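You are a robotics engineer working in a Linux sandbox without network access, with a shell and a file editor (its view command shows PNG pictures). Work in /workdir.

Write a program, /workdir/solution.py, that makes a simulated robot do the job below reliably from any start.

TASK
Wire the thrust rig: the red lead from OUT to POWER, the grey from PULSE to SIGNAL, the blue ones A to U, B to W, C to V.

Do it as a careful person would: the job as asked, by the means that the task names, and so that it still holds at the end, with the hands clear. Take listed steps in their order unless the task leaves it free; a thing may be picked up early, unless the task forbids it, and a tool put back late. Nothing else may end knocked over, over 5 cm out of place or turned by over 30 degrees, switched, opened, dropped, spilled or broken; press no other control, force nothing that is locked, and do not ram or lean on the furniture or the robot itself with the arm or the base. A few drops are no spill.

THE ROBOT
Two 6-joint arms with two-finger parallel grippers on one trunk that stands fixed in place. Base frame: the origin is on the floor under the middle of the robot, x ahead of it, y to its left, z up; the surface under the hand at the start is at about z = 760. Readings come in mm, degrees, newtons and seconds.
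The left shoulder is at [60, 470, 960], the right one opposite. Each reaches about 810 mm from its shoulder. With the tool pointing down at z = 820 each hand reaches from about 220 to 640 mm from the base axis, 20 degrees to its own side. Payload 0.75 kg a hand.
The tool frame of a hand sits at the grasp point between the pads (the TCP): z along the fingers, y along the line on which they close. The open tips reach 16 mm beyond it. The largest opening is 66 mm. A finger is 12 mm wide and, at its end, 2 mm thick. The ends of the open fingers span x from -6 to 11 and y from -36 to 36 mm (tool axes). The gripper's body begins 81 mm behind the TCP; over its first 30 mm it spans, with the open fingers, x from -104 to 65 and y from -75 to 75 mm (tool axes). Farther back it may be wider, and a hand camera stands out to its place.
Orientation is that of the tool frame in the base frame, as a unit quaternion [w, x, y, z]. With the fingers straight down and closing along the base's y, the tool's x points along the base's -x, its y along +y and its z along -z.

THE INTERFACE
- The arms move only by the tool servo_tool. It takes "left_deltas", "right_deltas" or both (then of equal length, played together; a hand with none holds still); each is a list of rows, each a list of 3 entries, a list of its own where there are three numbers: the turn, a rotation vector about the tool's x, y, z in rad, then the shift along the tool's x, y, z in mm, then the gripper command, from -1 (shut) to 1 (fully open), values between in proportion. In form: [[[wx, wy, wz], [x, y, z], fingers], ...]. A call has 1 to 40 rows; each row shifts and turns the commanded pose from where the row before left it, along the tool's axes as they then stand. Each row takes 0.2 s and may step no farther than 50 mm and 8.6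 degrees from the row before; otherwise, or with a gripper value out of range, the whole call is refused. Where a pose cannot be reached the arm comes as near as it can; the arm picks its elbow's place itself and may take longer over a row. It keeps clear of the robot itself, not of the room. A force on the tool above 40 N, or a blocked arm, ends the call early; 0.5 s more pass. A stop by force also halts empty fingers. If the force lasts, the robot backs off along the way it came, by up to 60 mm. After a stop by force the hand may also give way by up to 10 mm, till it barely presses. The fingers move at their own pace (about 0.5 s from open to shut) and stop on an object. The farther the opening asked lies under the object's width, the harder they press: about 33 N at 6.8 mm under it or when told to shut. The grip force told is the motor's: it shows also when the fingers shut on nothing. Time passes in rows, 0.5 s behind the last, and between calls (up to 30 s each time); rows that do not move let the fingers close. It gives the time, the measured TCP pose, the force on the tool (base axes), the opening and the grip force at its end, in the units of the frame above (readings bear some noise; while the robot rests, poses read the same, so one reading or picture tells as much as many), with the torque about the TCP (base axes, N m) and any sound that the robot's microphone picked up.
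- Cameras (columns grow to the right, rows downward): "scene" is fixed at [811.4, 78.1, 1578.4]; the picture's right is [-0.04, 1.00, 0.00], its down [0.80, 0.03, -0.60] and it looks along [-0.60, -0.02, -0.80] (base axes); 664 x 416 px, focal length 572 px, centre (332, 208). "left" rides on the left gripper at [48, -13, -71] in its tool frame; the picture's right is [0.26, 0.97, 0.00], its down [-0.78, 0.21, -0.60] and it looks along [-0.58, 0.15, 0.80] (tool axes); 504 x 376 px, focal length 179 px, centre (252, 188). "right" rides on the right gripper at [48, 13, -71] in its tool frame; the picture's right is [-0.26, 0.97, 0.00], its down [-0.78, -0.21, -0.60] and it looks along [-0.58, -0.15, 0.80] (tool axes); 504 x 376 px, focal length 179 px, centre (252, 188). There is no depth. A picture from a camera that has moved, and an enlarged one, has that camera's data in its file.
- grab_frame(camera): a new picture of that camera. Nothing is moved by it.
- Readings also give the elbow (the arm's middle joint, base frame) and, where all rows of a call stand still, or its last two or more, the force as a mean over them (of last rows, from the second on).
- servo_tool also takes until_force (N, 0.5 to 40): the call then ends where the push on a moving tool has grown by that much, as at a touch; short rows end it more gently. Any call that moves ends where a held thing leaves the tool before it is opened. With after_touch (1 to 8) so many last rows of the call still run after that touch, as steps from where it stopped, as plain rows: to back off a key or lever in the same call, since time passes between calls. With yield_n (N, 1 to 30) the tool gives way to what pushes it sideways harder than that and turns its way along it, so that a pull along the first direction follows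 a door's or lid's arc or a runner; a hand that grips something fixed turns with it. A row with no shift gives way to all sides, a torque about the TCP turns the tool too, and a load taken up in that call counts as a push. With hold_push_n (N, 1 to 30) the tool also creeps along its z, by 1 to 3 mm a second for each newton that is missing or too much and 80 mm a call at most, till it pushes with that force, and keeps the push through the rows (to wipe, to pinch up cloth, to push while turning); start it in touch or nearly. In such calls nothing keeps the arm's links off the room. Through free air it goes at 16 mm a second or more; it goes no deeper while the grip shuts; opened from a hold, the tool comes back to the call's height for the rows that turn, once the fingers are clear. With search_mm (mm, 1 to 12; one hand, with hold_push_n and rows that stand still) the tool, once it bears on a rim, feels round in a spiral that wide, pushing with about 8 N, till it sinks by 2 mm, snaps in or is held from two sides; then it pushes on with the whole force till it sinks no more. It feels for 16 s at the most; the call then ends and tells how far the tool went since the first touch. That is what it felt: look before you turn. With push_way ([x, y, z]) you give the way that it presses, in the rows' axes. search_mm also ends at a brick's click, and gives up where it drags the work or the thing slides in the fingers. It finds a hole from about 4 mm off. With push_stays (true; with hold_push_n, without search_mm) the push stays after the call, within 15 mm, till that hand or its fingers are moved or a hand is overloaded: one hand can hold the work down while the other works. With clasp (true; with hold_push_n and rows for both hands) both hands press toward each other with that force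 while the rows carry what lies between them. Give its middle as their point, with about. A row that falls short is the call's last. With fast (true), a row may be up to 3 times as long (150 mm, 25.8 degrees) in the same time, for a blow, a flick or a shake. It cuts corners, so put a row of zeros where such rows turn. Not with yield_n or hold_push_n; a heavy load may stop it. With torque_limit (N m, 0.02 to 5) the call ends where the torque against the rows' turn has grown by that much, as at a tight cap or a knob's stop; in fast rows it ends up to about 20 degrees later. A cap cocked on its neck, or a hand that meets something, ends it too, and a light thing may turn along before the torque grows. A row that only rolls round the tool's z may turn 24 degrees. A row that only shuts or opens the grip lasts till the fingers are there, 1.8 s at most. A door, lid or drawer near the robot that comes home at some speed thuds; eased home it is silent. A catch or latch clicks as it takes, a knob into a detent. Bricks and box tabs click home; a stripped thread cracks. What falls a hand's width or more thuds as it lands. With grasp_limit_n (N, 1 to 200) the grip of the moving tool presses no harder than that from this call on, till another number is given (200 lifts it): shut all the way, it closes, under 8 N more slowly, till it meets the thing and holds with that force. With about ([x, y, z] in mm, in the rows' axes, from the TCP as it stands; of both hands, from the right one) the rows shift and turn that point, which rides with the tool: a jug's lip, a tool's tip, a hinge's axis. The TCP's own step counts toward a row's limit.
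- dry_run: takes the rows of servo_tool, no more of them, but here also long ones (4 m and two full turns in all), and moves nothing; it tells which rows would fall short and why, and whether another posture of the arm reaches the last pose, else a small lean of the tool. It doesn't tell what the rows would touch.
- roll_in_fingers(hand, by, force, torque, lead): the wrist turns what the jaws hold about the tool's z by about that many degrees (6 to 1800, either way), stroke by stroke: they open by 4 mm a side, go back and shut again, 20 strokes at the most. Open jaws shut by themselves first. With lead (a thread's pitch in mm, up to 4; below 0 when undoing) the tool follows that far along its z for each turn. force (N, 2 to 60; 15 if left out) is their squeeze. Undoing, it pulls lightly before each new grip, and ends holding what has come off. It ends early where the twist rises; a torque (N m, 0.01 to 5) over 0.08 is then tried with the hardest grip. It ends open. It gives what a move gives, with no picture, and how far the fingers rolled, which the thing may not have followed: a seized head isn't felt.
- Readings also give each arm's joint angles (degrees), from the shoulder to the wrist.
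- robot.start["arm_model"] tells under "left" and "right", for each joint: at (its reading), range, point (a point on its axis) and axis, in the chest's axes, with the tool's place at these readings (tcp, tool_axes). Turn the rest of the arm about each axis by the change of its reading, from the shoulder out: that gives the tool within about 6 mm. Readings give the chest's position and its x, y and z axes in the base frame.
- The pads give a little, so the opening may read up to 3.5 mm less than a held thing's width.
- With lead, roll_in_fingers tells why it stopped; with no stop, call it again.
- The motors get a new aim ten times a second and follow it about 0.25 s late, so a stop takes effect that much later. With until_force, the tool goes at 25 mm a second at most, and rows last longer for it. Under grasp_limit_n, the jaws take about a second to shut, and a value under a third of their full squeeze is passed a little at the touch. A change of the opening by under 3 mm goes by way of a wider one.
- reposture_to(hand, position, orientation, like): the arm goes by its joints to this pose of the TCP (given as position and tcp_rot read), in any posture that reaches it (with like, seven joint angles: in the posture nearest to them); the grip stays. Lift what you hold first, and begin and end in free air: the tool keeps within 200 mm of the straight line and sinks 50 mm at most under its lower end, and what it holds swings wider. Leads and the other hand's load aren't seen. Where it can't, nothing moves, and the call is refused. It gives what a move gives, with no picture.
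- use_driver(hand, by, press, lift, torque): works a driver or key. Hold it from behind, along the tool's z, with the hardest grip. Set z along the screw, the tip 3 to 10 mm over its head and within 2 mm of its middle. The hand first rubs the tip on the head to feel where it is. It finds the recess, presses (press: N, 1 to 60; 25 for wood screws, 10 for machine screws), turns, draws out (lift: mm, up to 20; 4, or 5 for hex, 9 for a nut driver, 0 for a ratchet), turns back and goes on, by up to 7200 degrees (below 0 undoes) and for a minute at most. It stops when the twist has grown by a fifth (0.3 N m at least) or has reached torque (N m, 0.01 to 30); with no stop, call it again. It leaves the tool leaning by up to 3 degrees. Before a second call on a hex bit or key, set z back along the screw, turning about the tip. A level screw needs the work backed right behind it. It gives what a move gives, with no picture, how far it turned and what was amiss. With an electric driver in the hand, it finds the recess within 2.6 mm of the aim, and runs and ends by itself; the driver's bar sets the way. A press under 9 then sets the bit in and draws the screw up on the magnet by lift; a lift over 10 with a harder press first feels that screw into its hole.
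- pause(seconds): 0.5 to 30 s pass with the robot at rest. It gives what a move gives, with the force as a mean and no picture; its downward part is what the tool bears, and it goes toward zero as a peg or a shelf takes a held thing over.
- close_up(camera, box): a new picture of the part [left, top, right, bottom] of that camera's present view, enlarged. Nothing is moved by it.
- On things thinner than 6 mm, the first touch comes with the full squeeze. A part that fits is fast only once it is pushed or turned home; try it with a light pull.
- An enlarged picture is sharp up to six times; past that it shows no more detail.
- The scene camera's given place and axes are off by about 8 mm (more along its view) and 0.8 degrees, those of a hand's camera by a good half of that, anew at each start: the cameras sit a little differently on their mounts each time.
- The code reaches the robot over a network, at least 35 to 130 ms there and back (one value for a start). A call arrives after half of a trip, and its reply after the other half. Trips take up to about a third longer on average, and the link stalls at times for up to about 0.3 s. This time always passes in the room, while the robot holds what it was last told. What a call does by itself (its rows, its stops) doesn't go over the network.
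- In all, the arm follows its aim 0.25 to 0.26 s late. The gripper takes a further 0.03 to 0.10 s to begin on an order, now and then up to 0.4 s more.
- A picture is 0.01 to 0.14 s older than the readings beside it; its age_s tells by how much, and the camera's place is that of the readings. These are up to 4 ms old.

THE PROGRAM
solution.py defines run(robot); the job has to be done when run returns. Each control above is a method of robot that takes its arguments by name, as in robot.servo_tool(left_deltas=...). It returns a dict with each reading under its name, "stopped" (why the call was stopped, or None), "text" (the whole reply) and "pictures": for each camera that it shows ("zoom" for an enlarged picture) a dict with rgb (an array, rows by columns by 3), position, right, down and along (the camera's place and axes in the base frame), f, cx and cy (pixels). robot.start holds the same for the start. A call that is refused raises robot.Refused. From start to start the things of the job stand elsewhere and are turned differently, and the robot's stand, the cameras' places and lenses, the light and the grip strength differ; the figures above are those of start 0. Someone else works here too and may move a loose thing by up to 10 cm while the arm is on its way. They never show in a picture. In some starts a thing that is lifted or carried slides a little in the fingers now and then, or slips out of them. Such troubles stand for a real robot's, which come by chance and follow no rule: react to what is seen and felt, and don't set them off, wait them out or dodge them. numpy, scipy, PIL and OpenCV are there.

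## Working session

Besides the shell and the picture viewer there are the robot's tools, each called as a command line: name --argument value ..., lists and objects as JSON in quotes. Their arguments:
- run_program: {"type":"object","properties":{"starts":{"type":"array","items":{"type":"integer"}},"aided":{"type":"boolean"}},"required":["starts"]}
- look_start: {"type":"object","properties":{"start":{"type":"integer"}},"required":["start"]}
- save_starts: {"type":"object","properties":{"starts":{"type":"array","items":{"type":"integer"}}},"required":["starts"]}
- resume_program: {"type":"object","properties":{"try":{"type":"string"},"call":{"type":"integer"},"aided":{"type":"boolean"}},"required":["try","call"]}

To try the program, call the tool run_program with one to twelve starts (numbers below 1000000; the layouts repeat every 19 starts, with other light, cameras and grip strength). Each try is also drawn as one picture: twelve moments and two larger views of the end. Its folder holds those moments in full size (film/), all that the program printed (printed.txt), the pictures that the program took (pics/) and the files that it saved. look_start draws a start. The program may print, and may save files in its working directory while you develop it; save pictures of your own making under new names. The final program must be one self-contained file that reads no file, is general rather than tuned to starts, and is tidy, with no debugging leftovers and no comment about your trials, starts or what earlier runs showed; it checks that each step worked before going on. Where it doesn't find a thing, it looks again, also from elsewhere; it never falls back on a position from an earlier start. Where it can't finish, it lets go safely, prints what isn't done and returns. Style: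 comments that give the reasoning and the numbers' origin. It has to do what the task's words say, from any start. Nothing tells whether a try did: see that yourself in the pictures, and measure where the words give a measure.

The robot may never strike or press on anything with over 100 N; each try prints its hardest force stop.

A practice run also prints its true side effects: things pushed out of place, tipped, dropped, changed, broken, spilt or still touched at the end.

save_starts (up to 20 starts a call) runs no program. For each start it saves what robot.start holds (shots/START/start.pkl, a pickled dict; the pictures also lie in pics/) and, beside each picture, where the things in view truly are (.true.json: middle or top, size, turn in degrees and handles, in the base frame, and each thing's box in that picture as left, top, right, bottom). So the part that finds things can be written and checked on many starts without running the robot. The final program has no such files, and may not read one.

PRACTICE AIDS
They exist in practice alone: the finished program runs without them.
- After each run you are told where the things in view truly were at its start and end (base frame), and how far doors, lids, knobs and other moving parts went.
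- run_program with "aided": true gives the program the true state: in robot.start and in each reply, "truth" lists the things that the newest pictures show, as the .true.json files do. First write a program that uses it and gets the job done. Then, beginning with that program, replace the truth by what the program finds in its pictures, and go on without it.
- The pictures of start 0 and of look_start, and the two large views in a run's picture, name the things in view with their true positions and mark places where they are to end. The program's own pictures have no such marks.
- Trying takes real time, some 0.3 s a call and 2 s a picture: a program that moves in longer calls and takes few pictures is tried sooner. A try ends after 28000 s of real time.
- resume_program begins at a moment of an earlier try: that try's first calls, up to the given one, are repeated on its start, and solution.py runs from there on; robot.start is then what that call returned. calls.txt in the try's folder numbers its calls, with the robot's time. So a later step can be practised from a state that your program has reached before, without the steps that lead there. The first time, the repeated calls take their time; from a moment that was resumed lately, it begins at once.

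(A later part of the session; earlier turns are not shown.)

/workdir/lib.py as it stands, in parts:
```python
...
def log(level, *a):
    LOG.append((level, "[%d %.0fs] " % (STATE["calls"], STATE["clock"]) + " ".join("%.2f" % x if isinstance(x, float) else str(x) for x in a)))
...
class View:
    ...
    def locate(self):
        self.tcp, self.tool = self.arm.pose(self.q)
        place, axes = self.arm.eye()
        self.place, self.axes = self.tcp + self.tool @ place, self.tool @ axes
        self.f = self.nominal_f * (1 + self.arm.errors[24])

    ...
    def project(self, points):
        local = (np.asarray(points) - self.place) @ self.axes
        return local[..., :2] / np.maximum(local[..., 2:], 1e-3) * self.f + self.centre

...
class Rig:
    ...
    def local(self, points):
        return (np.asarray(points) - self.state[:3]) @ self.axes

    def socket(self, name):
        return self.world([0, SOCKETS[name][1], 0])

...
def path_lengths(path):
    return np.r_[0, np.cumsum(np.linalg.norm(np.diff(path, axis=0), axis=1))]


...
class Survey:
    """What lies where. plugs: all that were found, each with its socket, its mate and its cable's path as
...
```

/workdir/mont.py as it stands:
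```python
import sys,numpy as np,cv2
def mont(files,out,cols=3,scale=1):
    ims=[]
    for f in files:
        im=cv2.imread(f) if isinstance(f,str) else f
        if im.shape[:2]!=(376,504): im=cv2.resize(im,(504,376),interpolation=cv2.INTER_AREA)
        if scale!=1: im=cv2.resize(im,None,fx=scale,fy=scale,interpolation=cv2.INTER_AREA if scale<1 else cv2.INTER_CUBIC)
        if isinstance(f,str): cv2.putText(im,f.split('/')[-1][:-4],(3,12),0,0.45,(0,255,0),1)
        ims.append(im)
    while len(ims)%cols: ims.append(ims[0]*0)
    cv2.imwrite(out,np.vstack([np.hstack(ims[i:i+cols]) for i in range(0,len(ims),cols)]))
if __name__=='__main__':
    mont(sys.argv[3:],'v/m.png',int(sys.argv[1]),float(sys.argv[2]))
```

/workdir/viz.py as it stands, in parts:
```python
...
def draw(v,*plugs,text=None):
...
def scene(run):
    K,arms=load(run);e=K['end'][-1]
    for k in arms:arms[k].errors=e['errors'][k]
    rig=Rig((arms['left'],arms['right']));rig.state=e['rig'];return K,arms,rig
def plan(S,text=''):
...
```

run_program --starts '[0,1,7,16]'

```text
start 0: the program ran to its end; ended at 1045 s after 837 calls; force stops 2, the hardest at 40 N; side effects: tr blue3 lead is still touched; picture: runs/012_start0/film.png
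truly, at the start (base frame, mm): red rig lead middle [377.0, 275.0, 762.0]; red rig plug middle [346.0, 374.0, 766.0], turned 116.0 degrees; red rig plug middle [385.0, 379.0, 766.0], turned 84.0 degrees; grey rig lead middle [315.0, 238.0, 762.0]; grey rig plug middle [262.0, 330.0, 766.0], turned 94.0 degrees; grey rig plug middle [300.0, 343.0, 766.0], turned 121.0 degrees; blue rig lead middle [336.0, 7.0, 762.0]; blue rig plug middle [278.0, 95.0, 766.0], turned 97.0 degrees; blue rig plug middle [315.0, 111.0, 766.0], turned 125.0 degrees; blue rig lead middle [395.0, -219.0, 762.0]; blue rig plug middle [356.0, -124.0, 766.0], turned 82.0 degrees; blue rig plug middle [380.0, -114.0, 766.0], turned 126.0 degrees; blue rig lead middle [315.0, -192.0, 762.0]; blue rig plug middle [256.0, -101.0, 766.0], turned 105.0 degrees; blue rig plug middle [295.0, -92.0, 766.0], turned -155.0 degrees; sponge middle [575.0, 25.0, 769.0]
truly, at the end (base frame, mm): red rig lead middle [357.0, 251.0, 787.0]; red rig plug middle [411.0, 285.0, 796.0], turned 60.0 degrees; red rig plug middle [409.0, 125.0, 796.0], turned 85.0 degrees; grey rig lead middle [303.0, 353.0, 780.0]; grey rig plug middle [382.0, 329.0, 771.0], turned -103.0 degrees; grey rig plug middle [390.0, 307.0, 771.0], turned 93.0 degrees; blue rig lead middle [298.0, -245.0, 776.0]; blue rig plug middle [303.0, -139.0, 767.0], turned -3.0 degrees; blue rig plug middle [337.0, -203.0, 770.0], turned -108.0 degrees; blue rig lead middle [309.0, -21.0, 785.0]; blue rig plug middle [411.0, -6.0, 797.0], turned -127.0 degrees; blue rig plug middle [363.0, 68.0, 767.0], turned -45.0 degrees; blue rig lead middle [318.0, -38.0, 778.0]; blue rig plug middle [413.0, 40.0, 796.0], turned 88.0 degrees; blue rig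 plug middle [412.0, -111.0, 796.0], turned 89.0 degrees; sponge middle [575.0, 25.0, 769.0]
truly, parts that move: transmitter bind button slides from 0 (shut) to 2 (open) mm: -0 at the start, -0 to -0 on the way, -0 at the end; fourth motor turns from 0 (shut) to 360 (open) degrees: 0 at the start, 0 to 0 on the way, 0 at the end
)
    ~~~~~~~~~~~~~~~^^
  File "solution.py", line 1626, in free_hands
    self.slide(arm, [(back, tool), (back - UP * (height - 9), tool)], 10, free=False)
    ~~~~~~~~~~^^^^^^^^^^^^^^^^^^^^^^^^^^^^^^^^^^^^^^^^^^^^^^^^^^^^^^^^^^^^^^^^^^^^^^^
  File "solution.py", line 1342, in slide
    self.body.move({arm: path}, step, free=free)
    ~~~~~~~~~~~~~~^^^^^^^^^^^^^^^^^^^^^^^^^^^^^^
  File "solution.py", line 362, in move
    self.play({arm: path + path[-1:] * (length - len(path)) for arm, path in paths.items()})
    ~~~~~~~~~^^^^^^^^^^^^^^^^^^^^^^^^^^^^^^^^^^^^^^^^^^^^^^^^^^^^^^^^^^^^^^^^^^^^^^^^^^^^^^^
  File "solution.py", line 336, in play
    raise Trouble("a move ended early: " + short)
<run_path>.Trouble: a move ended early: stopped in row 6 (right hand): the force on the tool passed its limit at 40 N (the readings are from after the stop); the commanded pose is now the measured one

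start 1: the program ran to its end; ended at 747 s after 579 calls; force stops 2, the hardest at 40 N; side effects: tr plug2b is still touched; picture: runs/012_start1/film.png
truly, at the start (base frame, mm): red rig lead middle [453.0, 235.0, 762.0]; red rig plug middle [429.0, 325.0, 766.0], turned 127.0 degrees; red rig plug middle [466.0, 340.0, 766.0], turned 64.0 degrees; grey rig lead middle [351.0, 248.0, 762.0]; grey rig plug middle [327.0, 351.0, 766.0], turned 77.0 degrees; grey rig plug middle [367.0, 353.0, 766.0], turned 104.0 degrees; blue rig lead middle [369.0, -82.0, 762.0]; blue rig plug middle [342.0, 20.0, 766.0], turned 78.0 degrees; blue rig plug middle [382.0, 23.0, 766.0], turned 106.0 degrees; blue rig lead middle [436.0, -269.0, 762.0]; blue rig plug middle [398.0, -171.0, 766.0], turned 84.0 degrees; blue rig plug middle [438.0, -164.0, 766.0], turned 112.0 degrees; blue rig lead middle [310.0, -231.0, 762.0]; blue rig plug middle [297.0, -127.0, 766.0], turned 71.0 degrees; blue rig plug middle [337.0, -129.0, 766.0], turned 99.0 degrees
truly, at the end (base frame, mm): red rig lead middle [366.0, 193.0, 785.0]; red rig plug middle [460.0, 234.0, 796.0], turned -92.0 degrees; red rig plug middle [434.0, 127.0, 769.0], turned 166.0 degrees; grey rig lead middle [365.0, 119.0, 770.0]; grey rig plug middle [464.0, 145.0, 796.0], turned -92.0 degrees; grey rig plug middle [390.0, 214.0, 766.0], turned 176.0 degrees; blue rig lead middle [358.0, -53.0, 774.0]; blue rig plug middle [338.0, 50.0, 766.0], turned -7.0 degrees; blue rig plug middle [451.0, -6.0, 803.0], turned 161.0 degrees; blue rig lead middle [436.0, -269.0, 762.0]; blue rig plug middle [398.0, -171.0, 766.0], turned 84.0 degrees; blue rig plug middle [438.0, -164.0, 766.0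], turned 112.0 degrees; blue rig lead middle [310.0, -231.0, 762.0]; blue rig plug middle [297.0, -127.0, 766.0], turned 71.0 degrees; blue rig plug middle [337.0, -129.0, 766.0], turned -2.0 degrees; sponge middle [625.0, -25.0, 769.0]
truly, parts that move: transmitter bind button slides from 0 (shut) to 2 (open) mm: -0 at the start, -0 to -0 on the way, -0 at the end; fourth motor turns from 0 (shut) to 360 (open) degrees: 0 at the start, 0 to 0 on the way, 0 at the end
)
    ~~~~~~~~~~~~~~~^^
  File "solution.py", line 1626, in free_hands
    self.slide(arm, [(back, tool), (back - UP * (height - 9), tool)], 10, free=False)
    ~~~~~~~~~~^^^^^^^^^^^^^^^^^^^^^^^^^^^^^^^^^^^^^^^^^^^^^^^^^^^^^^^^^^^^^^^^^^^^^^^
  File "solution.py", line 1342, in slide
    self.body.move({arm: path}, step, free=free)
    ~~~~~~~~~~~~~~^^^^^^^^^^^^^^^^^^^^^^^^^^^^^^
  File "solution.py", line 362, in move
    self.play({arm: path + path[-1:] * (length - len(path)) for arm, path in paths.items()})
    ~~~~~~~~~^^^^^^^^^^^^^^^^^^^^^^^^^^^^^^^^^^^^^^^^^^^^^^^^^^^^^^^^^^^^^^^^^^^^^^^^^^^^^^^
  File "solution.py", line 336, in play
    raise Trouble("a move ended early: " + short)
<run_path>.Trouble: a move ended early: stopped in row 4 (right hand): the force on the tool passed its limit at 40 N (the readings are from after the stop); the commanded pose is now the measured one

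start 7: the program ran to its end; ended at 1185 s after 855 calls; force stops 1, the hardest at 40 N; side effects: none; picture: runs/012_start7/film.png
truly, at the start (base frame, mm): red rig lead middle [440.0, 114.0, 762.0]; red rig plug middle [389.0, 199.0, 766.0], turned 133.0 degrees; red rig plug middle [423.0, 220.0, 766.0], turned 113.0 degrees; grey rig lead middle [273.0, 118.0, 762.0]; grey rig plug middle [309.0, 219.0, 766.0], turned -56.0 degrees; grey rig plug middle [343.0, 198.0, 766.0], turned -20.0 degrees; blue rig lead middle [363.0, -65.0, 763.0]; blue rig plug middle [357.0, 39.0, 766.0], turned 112.0 degrees; blue rig plug middle [389.0, 15.0, 766.0], turned 20.0 degrees; blue rig lead middle [360.0, -152.0, 763.0]; blue rig plug middle [306.0, -59.0, 766.0], turned 106.0 degrees; blue rig plug middle [345.0, -55.0, 766.0], turned 91.0 degrees; blue rig lead middle [310.0, -284.0, 762.0]; blue rig plug middle [307.0, -178.0, 766.0], turned 64.0 degrees; blue rig plug middle [346.0, -185.0, 766.0], turned 69.0 degrees; sponge middle [625.0, -25.0, 769.0]
truly, at the end (base frame, mm): red rig lead middle [370.0, 147.0, 776.0]; red rig plug middle [461.0, 234.0, 796.0], turned -112.0 degrees; red rig plug middle [461.0, 73.0, 796.0], turned -57.0 degrees; grey rig lead middle [276.0, 120.0, 762.0]; grey rig plug middle [308.0, 219.0, 766.0], turned -57.0 degrees; grey rig plug middle [344.0, 204.0, 766.0], turned -22.0 degrees; blue rig lead middle [400.0, -148.0, 769.0]; blue rig plug middle [462.0, -94.0, 796.0], turned 113.0 degrees; blue rig plug middle [397.0, -60.0, 766.0], turned 82.0 degrees; blue rig lead middle [395.0, -157.0, 782.0]; blue rig plug middle [463.0, -52.0, 796.0], turned 84.0 degrees; blue rig plug middle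 [463.0, -249.0, 796.0], turned 90.0 degrees; blue rig lead middle [396.0, -125.0, 782.0]; blue rig plug middle [460.0, -11.0, 796.0], turned -76.0 degrees; blue rig plug middle [463.0, -161.0, 796.0], turned 78.0 degrees; transmitter bind button middle [674.0, 107.0, 802.0], slid to -0.0 (shut 0.0, open 2.0)
truly, parts that move: fourth motor turns from 0 (shut) to 360 (open) degrees: 0 at the start, 0 to 0 on the way, 0 at the end; transmitter bind button slides from 0 (shut) to 2 (open) mm: -0 at the start, -0 to -0 on the way, -0 at the end
['A', 'B', 'C', 'OUT', 'POWER', 'U', 'W']

start 16: the program ran to its end; ended at 1270 s after 1047 calls; force stops 1, the hardest at 40 N; side effects: tr plug4a on the floor; picture: runs/012_start16/film.png
truly, at the start (base frame, mm): red rig lead middle [398.0, 153.0, 762.0]; red rig plug middle [400.0, 257.0, 766.0], turned 97.0 degrees; red rig plug middle [439.0, 248.0, 766.0], turned 66.0 degrees; grey rig lead middle [330.0, 133.0, 762.0]; grey rig plug middle [317.0, 239.0, 766.0], turned 83.0 degrees; grey rig plug middle [357.0, 237.0, 766.0], turned 90.0 degrees; blue rig lead middle [377.0, -41.0, 762.0]; blue rig plug middle [349.0, 62.0, 766.0], turned 109.0 degrees; blue rig plug middle [389.0, 62.0, 766.0], turned 92.0 degrees; blue rig lead middle [450.0, -235.0, 762.0]; blue rig plug middle [390.0, -149.0, 766.0], turned 112.0 degrees; blue rig plug middle [426.0, -131.0, 766.0], turned 118.0 degrees; blue rig lead middle [331.0, -109.0, 762.0]; blue rig plug middle [306.0, -7.0, 766.0], turned 77.0 degrees; blue rig plug middle [346.0, -5.0, 766.0], turned 74.0 degrees; transmitter bind button middle [674.0, 157.0, 802.0], slid to -0.0 (shut 0.0, open 2.0)
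truly, at the end (base frame, mm): red rig lead middle [405.0, 236.0, 780.0]; red rig plug middle [461.0, 125.0, 796.0], turned 69.0 degrees; red rig plug middle [482.0, 345.0, 766.0], turned 139.0 degrees; grey rig lead middle [354.0, 192.0, 771.0]; grey rig plug middle [463.0, 195.0, 796.0], turned -101.0 degrees; grey rig plug middle [404.0, 261.0, 766.0], turned 161.0 degrees; blue rig lead middle [341.0, 4.0, 772.0]; blue rig plug middle [463.0, 40.0, 796.0], turned -102.0 degrees; blue rig plug middle [386.0, -109.0, 768.0], turned 43.0 degrees; blue rig lead middle [364.0, -99.0, 769.0]; blue rig plug middle [454.0, -142.0, 766.0], turned -120.0 degrees; blue rig plug middle [462.0, -111.0, 796.0], turned -84.0 degrees; transmitter bind button middle [674.0, 157.0, 802.0], slid to -0.0 (shut 0.0, open 2.0); sponge middle [625.0, 25.0, 769.0]; yaw stick middle [731.0, 159.0, 823.0], turned to 0.0 degrees (shut -26.0, open 26.0); fourth motor middle [605.0, 428.0, 834.0], turned to 0.0 degrees (shut 0.0, open 360.0)
truly, parts that move: transmitter bind button slides from 0 (shut) to 2 (open) mm: -0 at the start, -0 to -0 on the way, -0 at the end; red arming switch turns from -22 (shut) to 22 (open) degrees: -22 at the start, -22 to -22 on the way, -22 at the end; yaw stick turns from -26 (shut) to 26 (open) degrees: 0 at the start, 0 to 0 on the way, 0 at the end; fourth motor turns from 0 (shut) to 360 (open) degrees: 0 at the start, 0 to 0 on the way, 0 at the end
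['A', 'POWER', 'PULSE', 'U']
```

```bash
cd /workdir; wc -l src/*; cat > lg.sh <<'E'
#!/bin/bash
# lg.sh run-dir : short event log
grep "^0" $1/log.txt | grep -v -E "SURVEY|calibrated|first" | sed -E 's/^0 \[([0-9]+) [0-9]+s\]/\1/; s/([0-9]\.[0-9])[0-9]/\1/g; s/  +/ /g; s/\[ /[/g' | cut -c1-${2:-125} | tr '\n' '|' | sed -E 's/\|[0-9]+ (width|SEATED|TROUBLE|cable width)/ > \1/g' | tr '|' '\n'
E
chmod +x lg.sh; ./lg.sh runs/012_start7; echo; ./lg.sh runs/012_start1
```

```text
   35 src/05_dbg.py
   60 src/10_head.py
  301 src/20_arm.py
  203 src/30_rig.py
  154 src/40_plug.py
   78 src/50_room.py
  225 src/60_survey.py
  219 src/70_plan.py
  373 src/80_job.py
 1648 total
73 HARD POWER [-43.5 226.1 -28.5 ] inf 2.8 inf [-45.3 229.1 -30.5 ] [-79.9 133.5 -29.5 ] > width 11.8
103 PLUG OUT [-75.4 195.7 -28.5 ] cost 0.8 left pitch 15.0 open 26 pad [-13. 0. -2.] lean 0.0 roll 0.0 > width 11.8 > SEATED OUT 0 14
142 PLUG POWER [-64.1 294.7 -25.6] cost 0.3 left pitch 15.0 open 26 pad [-13. -0. -2.] lean -1.7 roll 0.0 > width 11.8 > SEATED POWER 1 8 > TROUBLE no plug for PULSE or SIGNAL is to be seen > TROUBLE no plug for PULSE or SIGNAL is to be seen > TROUBLE no plug for PULSE or SIGNAL is to be seen > TROUBLE no plug for PULSE or SIGNAL is to be seen > TROUBLE no plug for PULSE or SIGNAL is to be seen > TROUBLE no plug for PULSE or SIGNAL is to be seen > TROUBLE no plug for PULSE or SIGNAL is to be seen > TROUBLE no plug for PULSE or SIGNAL is to be seen > TROUBLE no plug for PULSE or SIGNAL is to be seen > TROUBLE no plug for PULSE or SIGNAL is to be seen
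349 PLUG U [-125.1 -180.6 -28.5 ] cost 0.4 right pitch 31.0 open 26 pad [-13. -0. -2.] lean 0.0 roll 0.0 > width 11.8 > SEATED U 0 14
388 HARD U [-84.8 20.7 -29.1] 4.8 3.6 7.9 [-85.1 20.3 -31.1] [-70.3 39.5 -29.5 ] [-102.9 -4.8 -34.7 ] [-64.8 -74.5 -31. ] > width 11.8
418 PLUG A [-162.9 -112.8 -28.5 ] cost 2.9 right pitch 31.0 open 26 pad [-18. -0. -2.] lean 0.0 roll 0.0 > width 11.8 > SEATED A 0 8
456 HARD W [-73.2 40.9 -28.5 ] 4.9 4.8 15.6 [-73.4 40.4 -30.5 ] [-70.2 129.5 -29.5 ] [-86.8 13.0 -34.7 ] [-69.0 154.9 -31. ] > width 11.8
486 PLUG W [-124.8 -51.0 -28.5 ] cost 3.6 right pitch 15.0 open 20 pad [-13. 0. 0.7] lean 11.9 roll 0.0 > width 11.8 > SEATED W 0 8 > TROUBLE no plug for B or W is to be seen
540 HARD B [-149.1 -83.0 -28.5 ] 5.9 1.0 4.0 [-149.1 -83.5 -30.5 ] [-130. -60.5 -29.5] [-119.4 -192.3 -34.7 ] [-72.0 9.7 -31. > width 11.8 > TROUBLE no plug for B or W is to be seen
586 PLUG B [-129.1 -58.1 -28.5 ] cost 1.3 right pitch 22.0 open 26 pad [-13. 0. 0.7] lean 11.9 roll 0.0 > width 11.8 > SEATED B 0 14
625 HARD C [-161.7 80.5 -28.5 ] 138.7 76.9 6.5 [-163.6 83.7 -26.2] [-139.1 -66.4 -25.2] [-87.8 29.9 -34.7 ] [-129.7 -141.0 -3 > cable width 1.1
650 HARD V [-85.5 -6.6 -28.5 ] 4.4 5.8 10.0 [-86.6 -6.7 -26.2] [-130.5 -198.9 -25.2] [-77.3 -144.0 -34.7 ] [-154.7 -307.4 -31
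650 PLUG V [-85.5 -6.6 -28.5 ] cost 4.4 right pitch 22.0 open 20 pad [-13. -0. 2.5] lean -23.3 roll 0.0 > width 0.0 > TROUBLE the fingers closed to 0.0 mm, which is not a plug held squarely
677 HARD V [-77.9 -8.8 -29.2] 8.8 10.2 5.6 [-77.4 -5.3 -26.8] [-126.5 -199. -25.0] [-110.3 -75.0 -28.6 ] [-145.5 -257.2 -31.  > cable width 1.3 > TROUBLE a move ended early: stopped in row 10 (right hand): the force on the tool passed its limit at 40 N (the readings 
704 PLUG C [-184.4 -68.4 -28.5 ] cost 1.2 right pitch 31.0 open 26 pad [-18. -0. -2.] lean 0.0 roll 0.0 > width 11.8 > SEATED C 0 14 > TROUBLE no plug for C or V is to be seen > TROUBLE no plug for C or V is to be seen
775 HARD V [-74.4 -55.5 -29.5] 21.8 12.9 11.0 [-75.5 -55.7 -27.2] [-150.9 -120.5 -25.2 ] [-52.5 -23.2 3.8 ] [-172.0 -151.5 -3 > cable width 0.0 > TROUBLE the fingers closed to 0.0 mm, which is not one cable > TROUBLE no plug for C or V is to be seen > TROUBLE no plug for C or V is to be seen
831 HARD C [-75.2 -55.8 -28.5 ] 16.3 13.9 10.6 [-76.3 -55.9 -26.2] [-151.1 -69.9 -25.2] [-58.8 -29.9 9.1] [-187. -93.3 -31. ] > cable width 0.0 > TROUBLE the fingers closed to 0.0 mm, which is not one cable
855 real 1849.1 cpu 311.0

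73 HARD OUT [-39.6 330.5 -28.5 ] 6.0 6.9 6.1 [-39.4 330.1 -27.8 ] [-69.9 259.5 -26.8 ] [-28.4 301.2 -34.7 ] [-79.9 236.9 -31.
73 PLUG OUT [-39.6 330.5 -28.5 ] cost 6.0 left pitch 15.0 open 26 pad [-13. -0. 0.7] lean 0.0 roll 0.0 > width 12.2 > SEATED OUT 0 20
113 HARD POWER [-21.4 301.1 -28.5 ] 4.6 4.8 10.0 [-20.3 304.5 -27.8] [-78.4 183.1 -26.8] [-108.5 238.3 -34.7 ] [-107.1 122.5 
113 PLUG POWER [-21.4 301.1 -28.5 ] cost 4.6 left pitch 22.0 open 20 pad [-13. -0. 0.7] lean -11.9 roll 0.0 > width 12.8 > SEATED POWER 0 20
153 HARD PULSE [-142.6 354.1 -28.5 ] 14.9 3.7 6.3 [-142.8 357.6 -30.5 ] [-128.3 393.0 -29.5 ] [-134.4 204.3 -34.7 ] [-154.5 4 > width 0.0 > TROUBLE the fingers closed to 0.0 mm, which is not a plug held squarely
180 HARD PULSE [-133.9 352.8 -28.5 ] 30.5 10.4 6.0 [-134.0 356.3 -27.8] [-70.2 293.5 -26.8] [-134.4 203.3 -34.7 ] [-176.8 51. > cable width 2.1
205 PLUG PULSE [-119.8 201.2 -28.5 ] cost 0.8 left pitch 15.0 open 26 pad [-13. -0. -2.] lean 0.0 roll 0.0 > width 12.0 > TROUBLE the plug does not go into PULSE
297 HARD PULSE [-87.5 155.4 -28.5 ] 36.8 29.6 50.6 [-84.6 157.5 -26.2] [-116.5 211.0 -25.2] [-116.8 144.7 -34.7 ] [-132.7 231 > width 13.3 > TROUBLE the fingers closed to 13.3 mm, which is not a plug held squarely
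324 HARD PULSE [-87.8 152.8 -28.5 ] 60.0 43.2 97.1 [-84.5 153.9 -26. ] [-116.5 210.0 -25. ] [-177.7 95.4 -16.4] [-162.4 285.5 > width 12.2 > TROUBLE a move ended early: stopped in row 12 (left hand): the held thing left the tool; the commanded pose is now the me
353 HARD PULSE [-83.5 151.1 -28.5 ] 16.3 17.0 11.1 [-89.0 150.2 -26.2] [-135.5 170.9 -25.2] [-145.5 125.8 -34.7 ] [-179.8 190 > cable width 2.7 > TROUBLE no plug for PULSE or SIGNAL is to be seen > TROUBLE no plug for PULSE or SIGNAL is to be seen
410 HARD PULSE [-154.7 253.0 -28.5 ] 16.5 13.4 inf [-151.8 254.9 -27.8] [-126.5 280.2 -26.8]
410 PLUG PULSE [-154.7 253.0 -28.5 ] cost 16.5 left pitch 31.0 open 20 pad [-13. -0. 0.7] lean 11.9 roll 0.0 > width 12.2 > SEATED PULSE 0 14 > TROUBLE no plug for PULSE or SIGNAL is to be seen
465 PLUG A [-87.3 26.3 -28.5 ] cost 3.0 right pitch 15.0 open 26 pad [-13. -0. -2.] lean 0.0 roll 0.0 > width 12.2 > TROUBLE the plug does not go into A
557 PLUG A [-80.0 31.7 -28.5 ] cost 0.3 right pitch 22.0 open 26 pad [-13. 0. -2.] lean 0.0 roll 0.0 > width 12.0 > TROUBLE a move ended early: stopped in row 11 (right hand): the force on the tool passed its limit at 40 N (the readings 
579 Traceback (most recent call last):
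579 real 1215.8 cpu 86.5
```

```bash
cd /workdir && cat > sv.py <<'E'
"""sv.py run call... : plan pictures of the surveys that precede these calls;  raw as first arg: the raw views"""
import sys
from viz import *
A=sys.argv[1:];raw=A[0]=='raw';A=A[raw:];ims=[]
for a in A:
    if 'start' in a:K,arms,rig=scene('runs/'+a);run=a;continue
    s=[s for s in K['survey'] if s['call']<=int(a)][-1]
    for v in s['views']:v.locate()
    if raw:
        V=[v.rgb[::-1,::-1,::-1] for v in s['views']]
        ims+=[np.hstack(V[0:2]),np.hstack(V[2:4]),V[4],V[6]];continue
    S=Survey(rig,s['views'],s['filled']);ims.append(plan(S,run+' %d'%s['call']))
    print(a,'m%.0f'%S.margin,' '.join('%s%s(%d,%d)%.2f/L%d/%d'%(p.colour[0],p.socket or '',*rig.local(p.middle)[:2],p.support,path_lengths(p.cable)[-1],p.bends) for p in S.plugs),'REJ',*['%s(%d,%d,%d)%.2f'%(p.colour[0],*rig.local(p.middle)+[0,0,35],p.support) for p in S.rejected])
cv2.imwrite('v/m.png',np.vstack(ims))
E
python3 sv.py raw 012_start7 200
```

```text
(no output)
```

View /workdir/v/m.png

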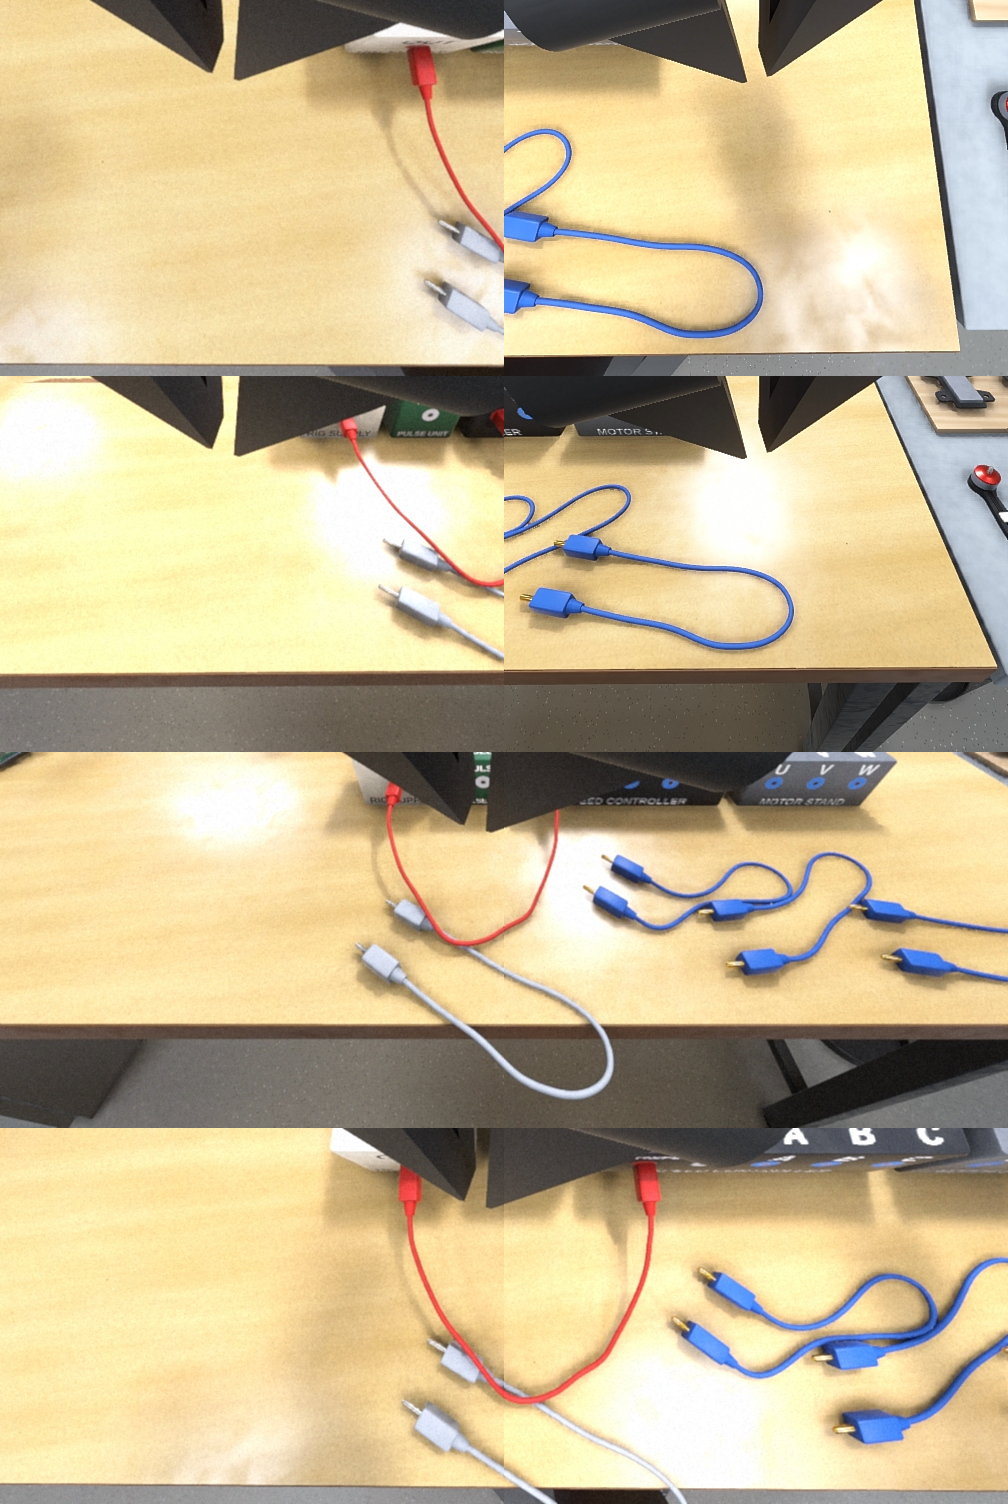

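```bash
cd /workdir && python3 sv.py 012_start7 103 142 388 456 625 775 | cut -c1-420
```

```text
103 m46 r(-75,195)0.58/L67/43 r(-85,158)0.56/L67/43 g(-164,222)0.66/L29/0 g(-129,202)0.62/L105/0 b(-164,-174)0.71/L312/32 b(-117,43)0.68/L315/46 b(-84,20)0.65/L315/46 b(-124,-180)0.62/L312/32 b(-163,-54)0.56/L80/0 REJ g(-135,185,6)0.16 g(-172,203,8)0.05 b(-123,-50,4)0.40
142 m57 rOUT(-12,244)1.00/L108/50 r(-64,294)0.76/L108/50 g(-164,222)0.72/L27/0 g(-129,203)0.51/L106/0 b(-164,-174)0.70/L313/34 b(-117,43)0.67/L98/54 b(-84,20)0.64/L98/54 b(-124,-180)0.59/L313/34 b(-163,-54)0.47/L313/52 b(-122,-50)0.43/L313/52 REJ r(-13,244,35)0.84 b(-121,-68,2)0.23
388 m10 rOUT(-12,244)1.00/L176/0 g(-164,223)0.66/L27/0 b(-158,-124)0.65/L154/0 b(-117,43)0.62/L98/53 b(-84,20)0.62/L98/53 b(-163,-54)0.57/L313/49 b(-123,-50)0.43/L313/49 REJ r(-13,244,35)0.84 g(-130,203,6)0.28 b(-21,-154,31)0.29
456 m42 g(-164,223)0.71/L27/0 bU(-12,-151)1.00/L144/36 b(-117,45)0.63/L312/59 b(-73,40)0.59/L312/59 b(-124,-50)0.54/L144/36 REJ g(-130,203,6)0.26 b(-163,-54,6)0.37 b(-14,-156,29)0.45
625 m103 rOUT(-12,244)1.00/L218/0 g(-164,223)0.67/L29/0 bU(-12,-151)1.00/L138/35 bW(-12,-239)1.00/L138/35 b(-80,131)0.57/L311/121 b(-161,80)0.53/L311/121 REJ r(-13,244,35)0.81 g(-130,203,6)0.29 b(-14,-238,34)0.86 b(-20,-153,33)0.27
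775 m13 g(-164,222)0.77/L160/78 g(-128,208)0.75/L160/78 b(-20,-18)0.66/L202/95 b(-74,-55)0.60/L202/95 b(-20,-33)0.43/L0/0 REJ g(-156,151,48)0.09 g(-125,131,78)0.07 g(-134,85,67)0.02 g(-176,101,76)0.10 g(-135,189,6)0.14 g(-166,129,65)0.14 g(-183,222,49)0.24
```

View /workdir/v/m.png

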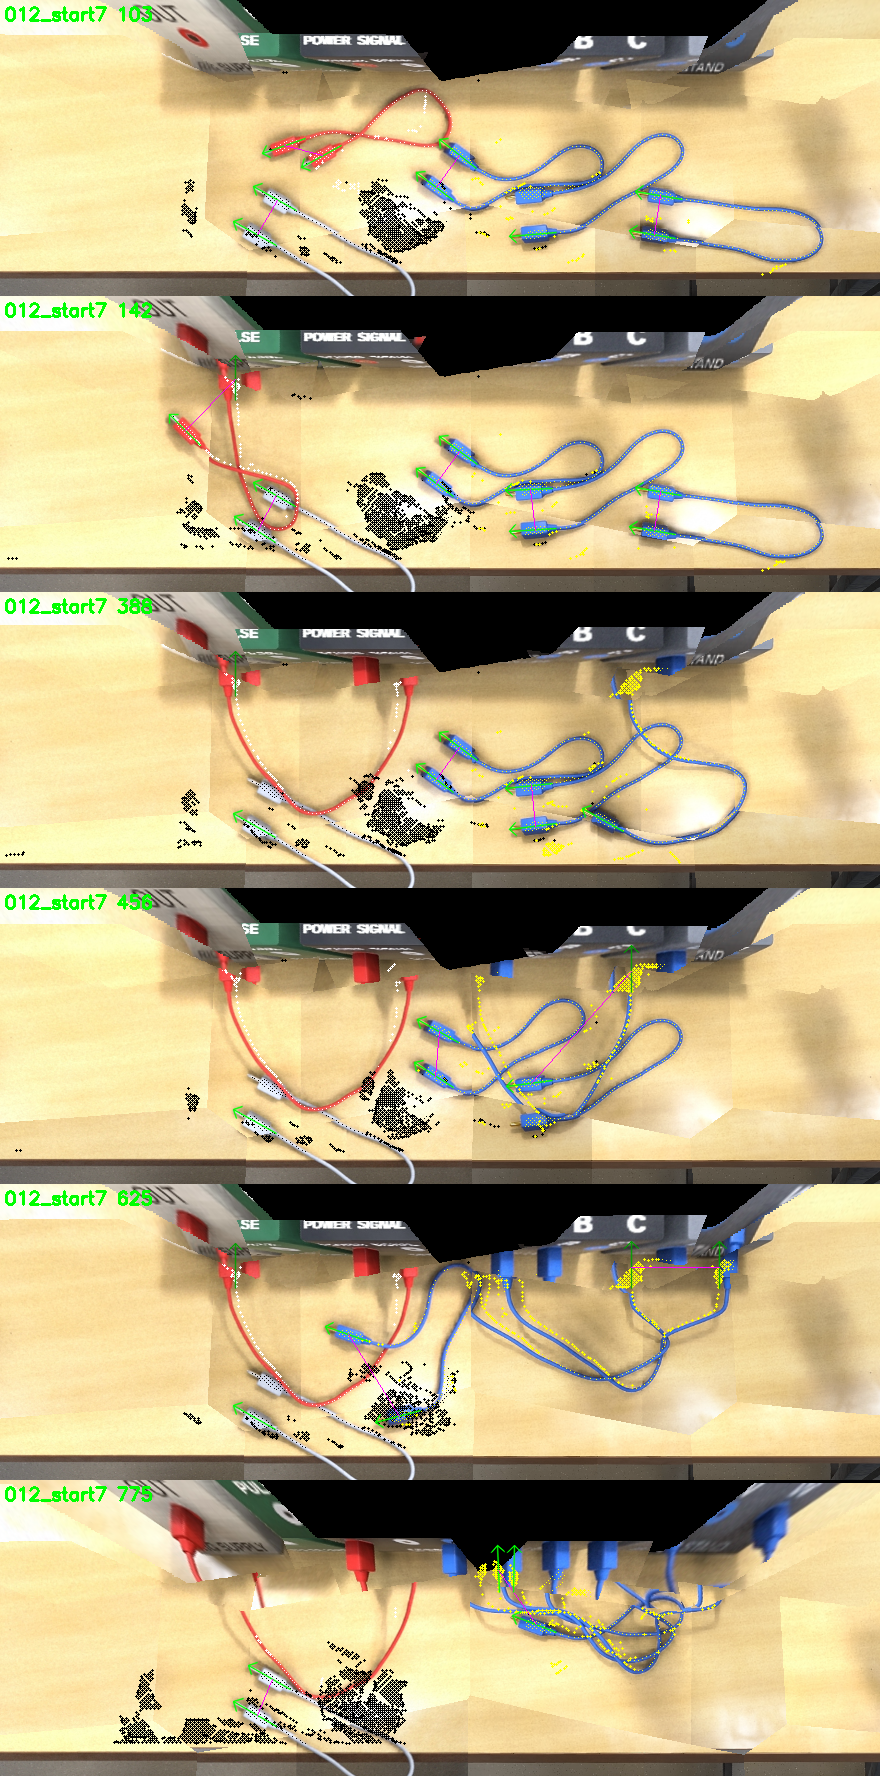

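```bash
cd /workdir
grep calibrated runs/012_start{1,7}/log.txt | cut -c1-330 | cut -d' ' -f5-; awk -F'[][ ]' '$3>=205 && $3<=240' runs/012_start1/log.txt | grep -E "^[01]" | sed -E 's/  +/ /g; s/\[ /[/g' | cut -c3-170; grep -h "SEATED" runs/012*/log.txt | cut -d' ' -f5- | tr '\n' ';'
cat > nv.py <<'E'
"""nv.py tag[,tag] run from to [run from to ...]: kept close views"""
import sys
from viz import *
A=sys.argv[2:];ims=[]
for run,a,b in zip(A[::3],A[1::3],A[2::3]):
    K,arms,rig=scene('runs/'+run)
    for h in sorted([h for t in sys.argv[1].split(',') for h in K.get(t,[]) if int(a)<=h['call']<=int(b)],key=lambda h:h['call']):
        v=h['v'];im=draw(v,h.get('g'),h.get('f'),h.get('s'))
        if 'name' in h:cv2.drawMarker(im,tuple(v.project(rig.socket(h['name'].split()[0])).round().astype(int)),(0,0,255),0,9)
        im=np.ascontiguousarray(im[::-1,::-1]);cv2.putText(im,'%s %d %s'%(run[9:],h['call'],h.get('name','')),(4,24),0,.8,(0,255,0),2);ims.append(im)
mont(ims[:12],'v/m.png',min(len(ims),4 if len(ims)>6 else 3),.7 if len(ims)>6 else .85)
E
python3 nv.py hover,held,near 012_start1 205 228 012_start1 465 488
```

```text
[482.35  -5.4  794.91   0.  ] [-0.19  2.41  2.19] [0.32 0.29 0.24 0.14 0.23 0.23 0.25 0.28 0.01 0.22 0.26 0.18 0.51 0.7 ]
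[470.75 -16.16 792.97  -0.02] [ 4.13 -7.65  0.57] [0.41 0.29 0.23 0.16 0.18 0.28 0.14 0.35 0.06 0.25 0.29 0.11 0.42 0.53 0.12 0.1  0.46 0.34 0.41 0.36 0.12 0.3  0.13 0.13 1.07 1.  ]
[473.72  -7.95 796.31   0.01] [-4.68 -3.54  3.13] [0.27 0.29 0.18 0.19 0.12 0.15 0.06 0.17 0.07 0.07 0.   0.1  0.19 0.22]
[471.77  -9.55 795.77   0.  ] [ 2.95 -0.02 -9.47] [0.3  0.26 0.2  0.2  0.13 0.16 0.08 0.16 0.08 0.08 0.02 0.13 0.18 0.22 0.08 0.08 0.2  0.18 0.14 0.22 0.07 0.13 0.29 0.04 0.33 0.16]
[205 278s] SURVEY m0 rOUT(-12,244,35.0|-1 s1.00 L80/0) g(-171,200,6.5|78 s0.53 L313/29) g(-119,201,6.5|78 s0.53 L313/29) b(-30,-160,6.5|98 s0.66 L74/0) b(-70,-167,6.5|9
[205 278s] PLUG PULSE [-119.8 201.27 -28.5 ] cost 0.88 left pitch 15.00 open 26 pad [-13. -0. -2.] lean 0.00 roll 0.00
[207 288s] hover [0.16 0.84 -0.43] 6.07 [-1.89 1.58] 0.91
[209 290s] hover [-0.2 0.09 0.64] 7.14 [-1.69 3.39] 0.85
[210 291s] down [-1.08 -0.49 1.45]
[212 294s] width 12.00
[213 294s] held [-0.49 -0.38 -0.5 ] [0.11 -0.3 -0.56] 0.62 [0.01 -0.13 -1.12] [0.12 -1.13 -0.48] 0.66 12.00
[216 300s] held [-0.31 -0.23 0.94] [0.04 -2.14 0.54] 0.59 [-0.74 -0.4 5.01] [0.12 -13.45 -0.1 ] 0.86 12.00
[218 303s] advance [-8. 0. 0.] 0.00 -> [-9.43 0.78 -0.16] [-0.23 -0.15 0.75] [-14. 10.7 2.9] snap
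[219 305s] advance [-3. 0. 0.] 0.00 -> [-2.79 0.3 -1.02] [-0.58 -0.55 1.37] [-14.8 10.8 3.7] snap
[221 307s] advance [4. 0. 0.] 0.00 -> [-0.08 -0.95 -0.93] [-0.64 -0.47 1.93] [-22.6 14.4 3. ] snap
[223 308s] advance [-8. -0.95 -0.93] 0.00 -> [-7.24 -0.7 -5.79] [0.07 -0.04 1.39] [15.9 -11.9 -6.7] snap
[225 310s] held [0.36 -0.29 0.23] [0.16 -0.53 -0.17] 0.98 [0.86 -0.22 0.72] [0.19 -3.14 -0.35] 0.98 12.00
[227 313s] advance [-8. 0.2 0.4] 0.00 -> [-7.31 -1.11 1.02] [-0.46 -0.75 0.53] [-14.5 11.7 2.7] snap
[228 314s] advance [-3. 0.2 0.4] 0.00 -> [-2.95 0.92 0.27] [-0.56 -0.86 1.02] [-15.1 12.6 1.5] snap
[230 317s] advance [4. 0.2 0.4] 0.00 -> [0.12 0.3 -0.82] [-0.61 -0.82 1.44] [-21. 13.1 4.6] snap
[232 318s] advance [-8. 0.3 -0.82] 0.00 -> [-8.96 1.22 -0.99] [-0.14 -0.35 1.01] [16.2 -12.8 -5.5] snap
[234 320s] held [0.2 0. 0.02] [0.15 -0.35 -0.19] 1.00 [0.52 0.05 0.4 ] [0.17 -2.41 -0.3 ] 0.98 12.00
[236 323s] advance [-8. 0. 0.8] 0.00 -> [-8.28 0.16 2.01] [-0.17 -0.45 0.15] [-15.5 11.5 3. ] snap
[237 324s] advance [-3. 0. 0.8] 0.00 -> [-3.03 1.37 0.75] [-0.25 -0.57 0.7 ] [-15.2 11.2 2.4] snap
[239 327s] advance [4. 0. 0.8] 0.00 -> [1.3 -0.58 0.81] [-0.55 -0.66 1.1 ] [-9.5 3.9 5.9] snap
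OUT 0 8;OUT 0 8;POWER 1 20;A 0 8;U 0 14;B 3 14;OUT 0 20;POWER 0 20;PULSE 0 14;POWER 1 8;PULSE 0 8;U 0 8;A 0 14;OUT 0 14;POWER 1 8;U 0 14;A 0 8;W 0 8;B 0 14;C 0 14;
```

View /workdir/v/m.png

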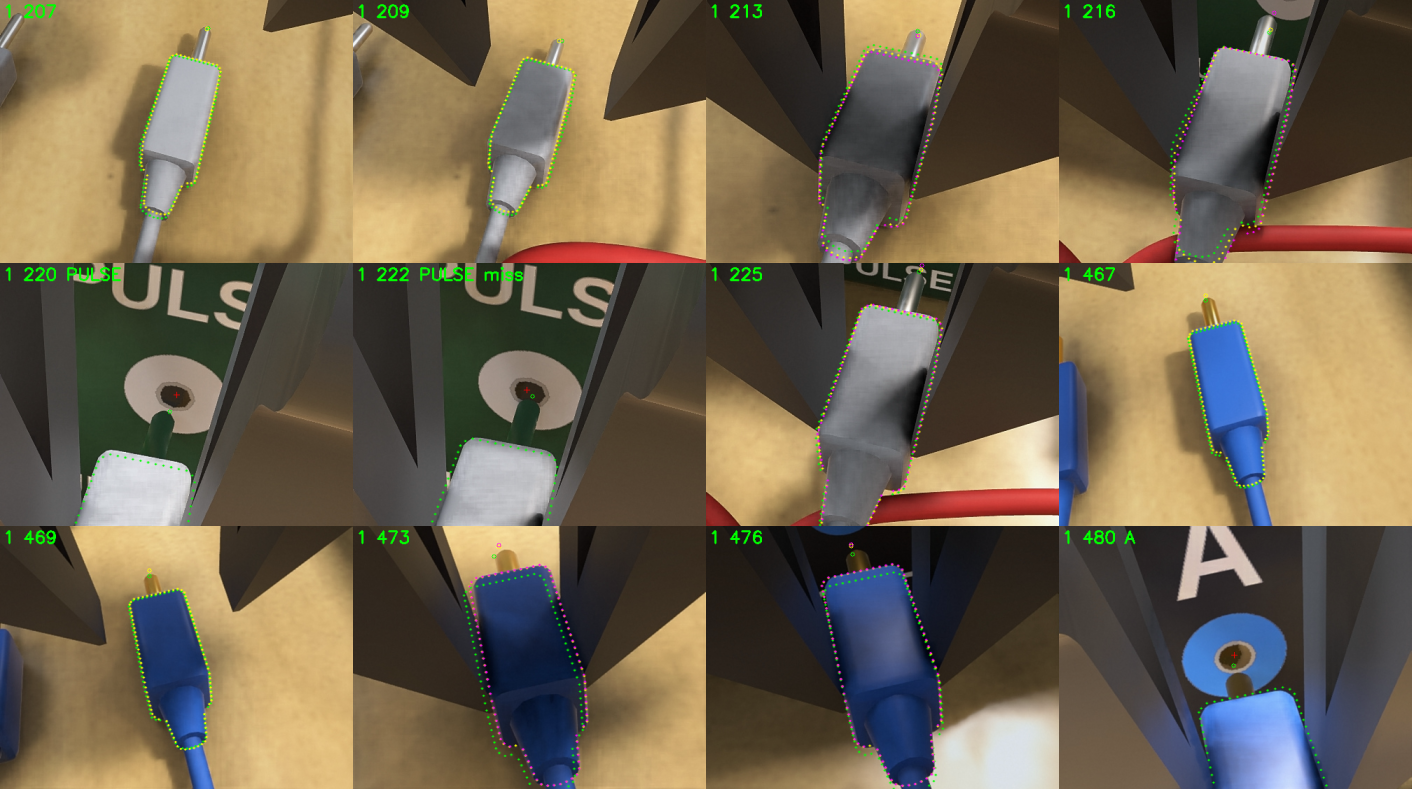

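```bash
cd /workdir && ls && wc -l src/*
```

```text
build.py
exp
lg.sh
lib.py
mont.py
nv.py
old
pics
runs
shots
solution.py
src
start0
sv.py
v
viz.py
   35 src/05_dbg.py
   60 src/10_head.py
  301 src/20_arm.py
  203 src/30_rig.py
  154 src/40_plug.py
   78 src/50_room.py
  225 src/60_survey.py
  219 src/70_plan.py
  373 src/80_job.py
 1648 total
```

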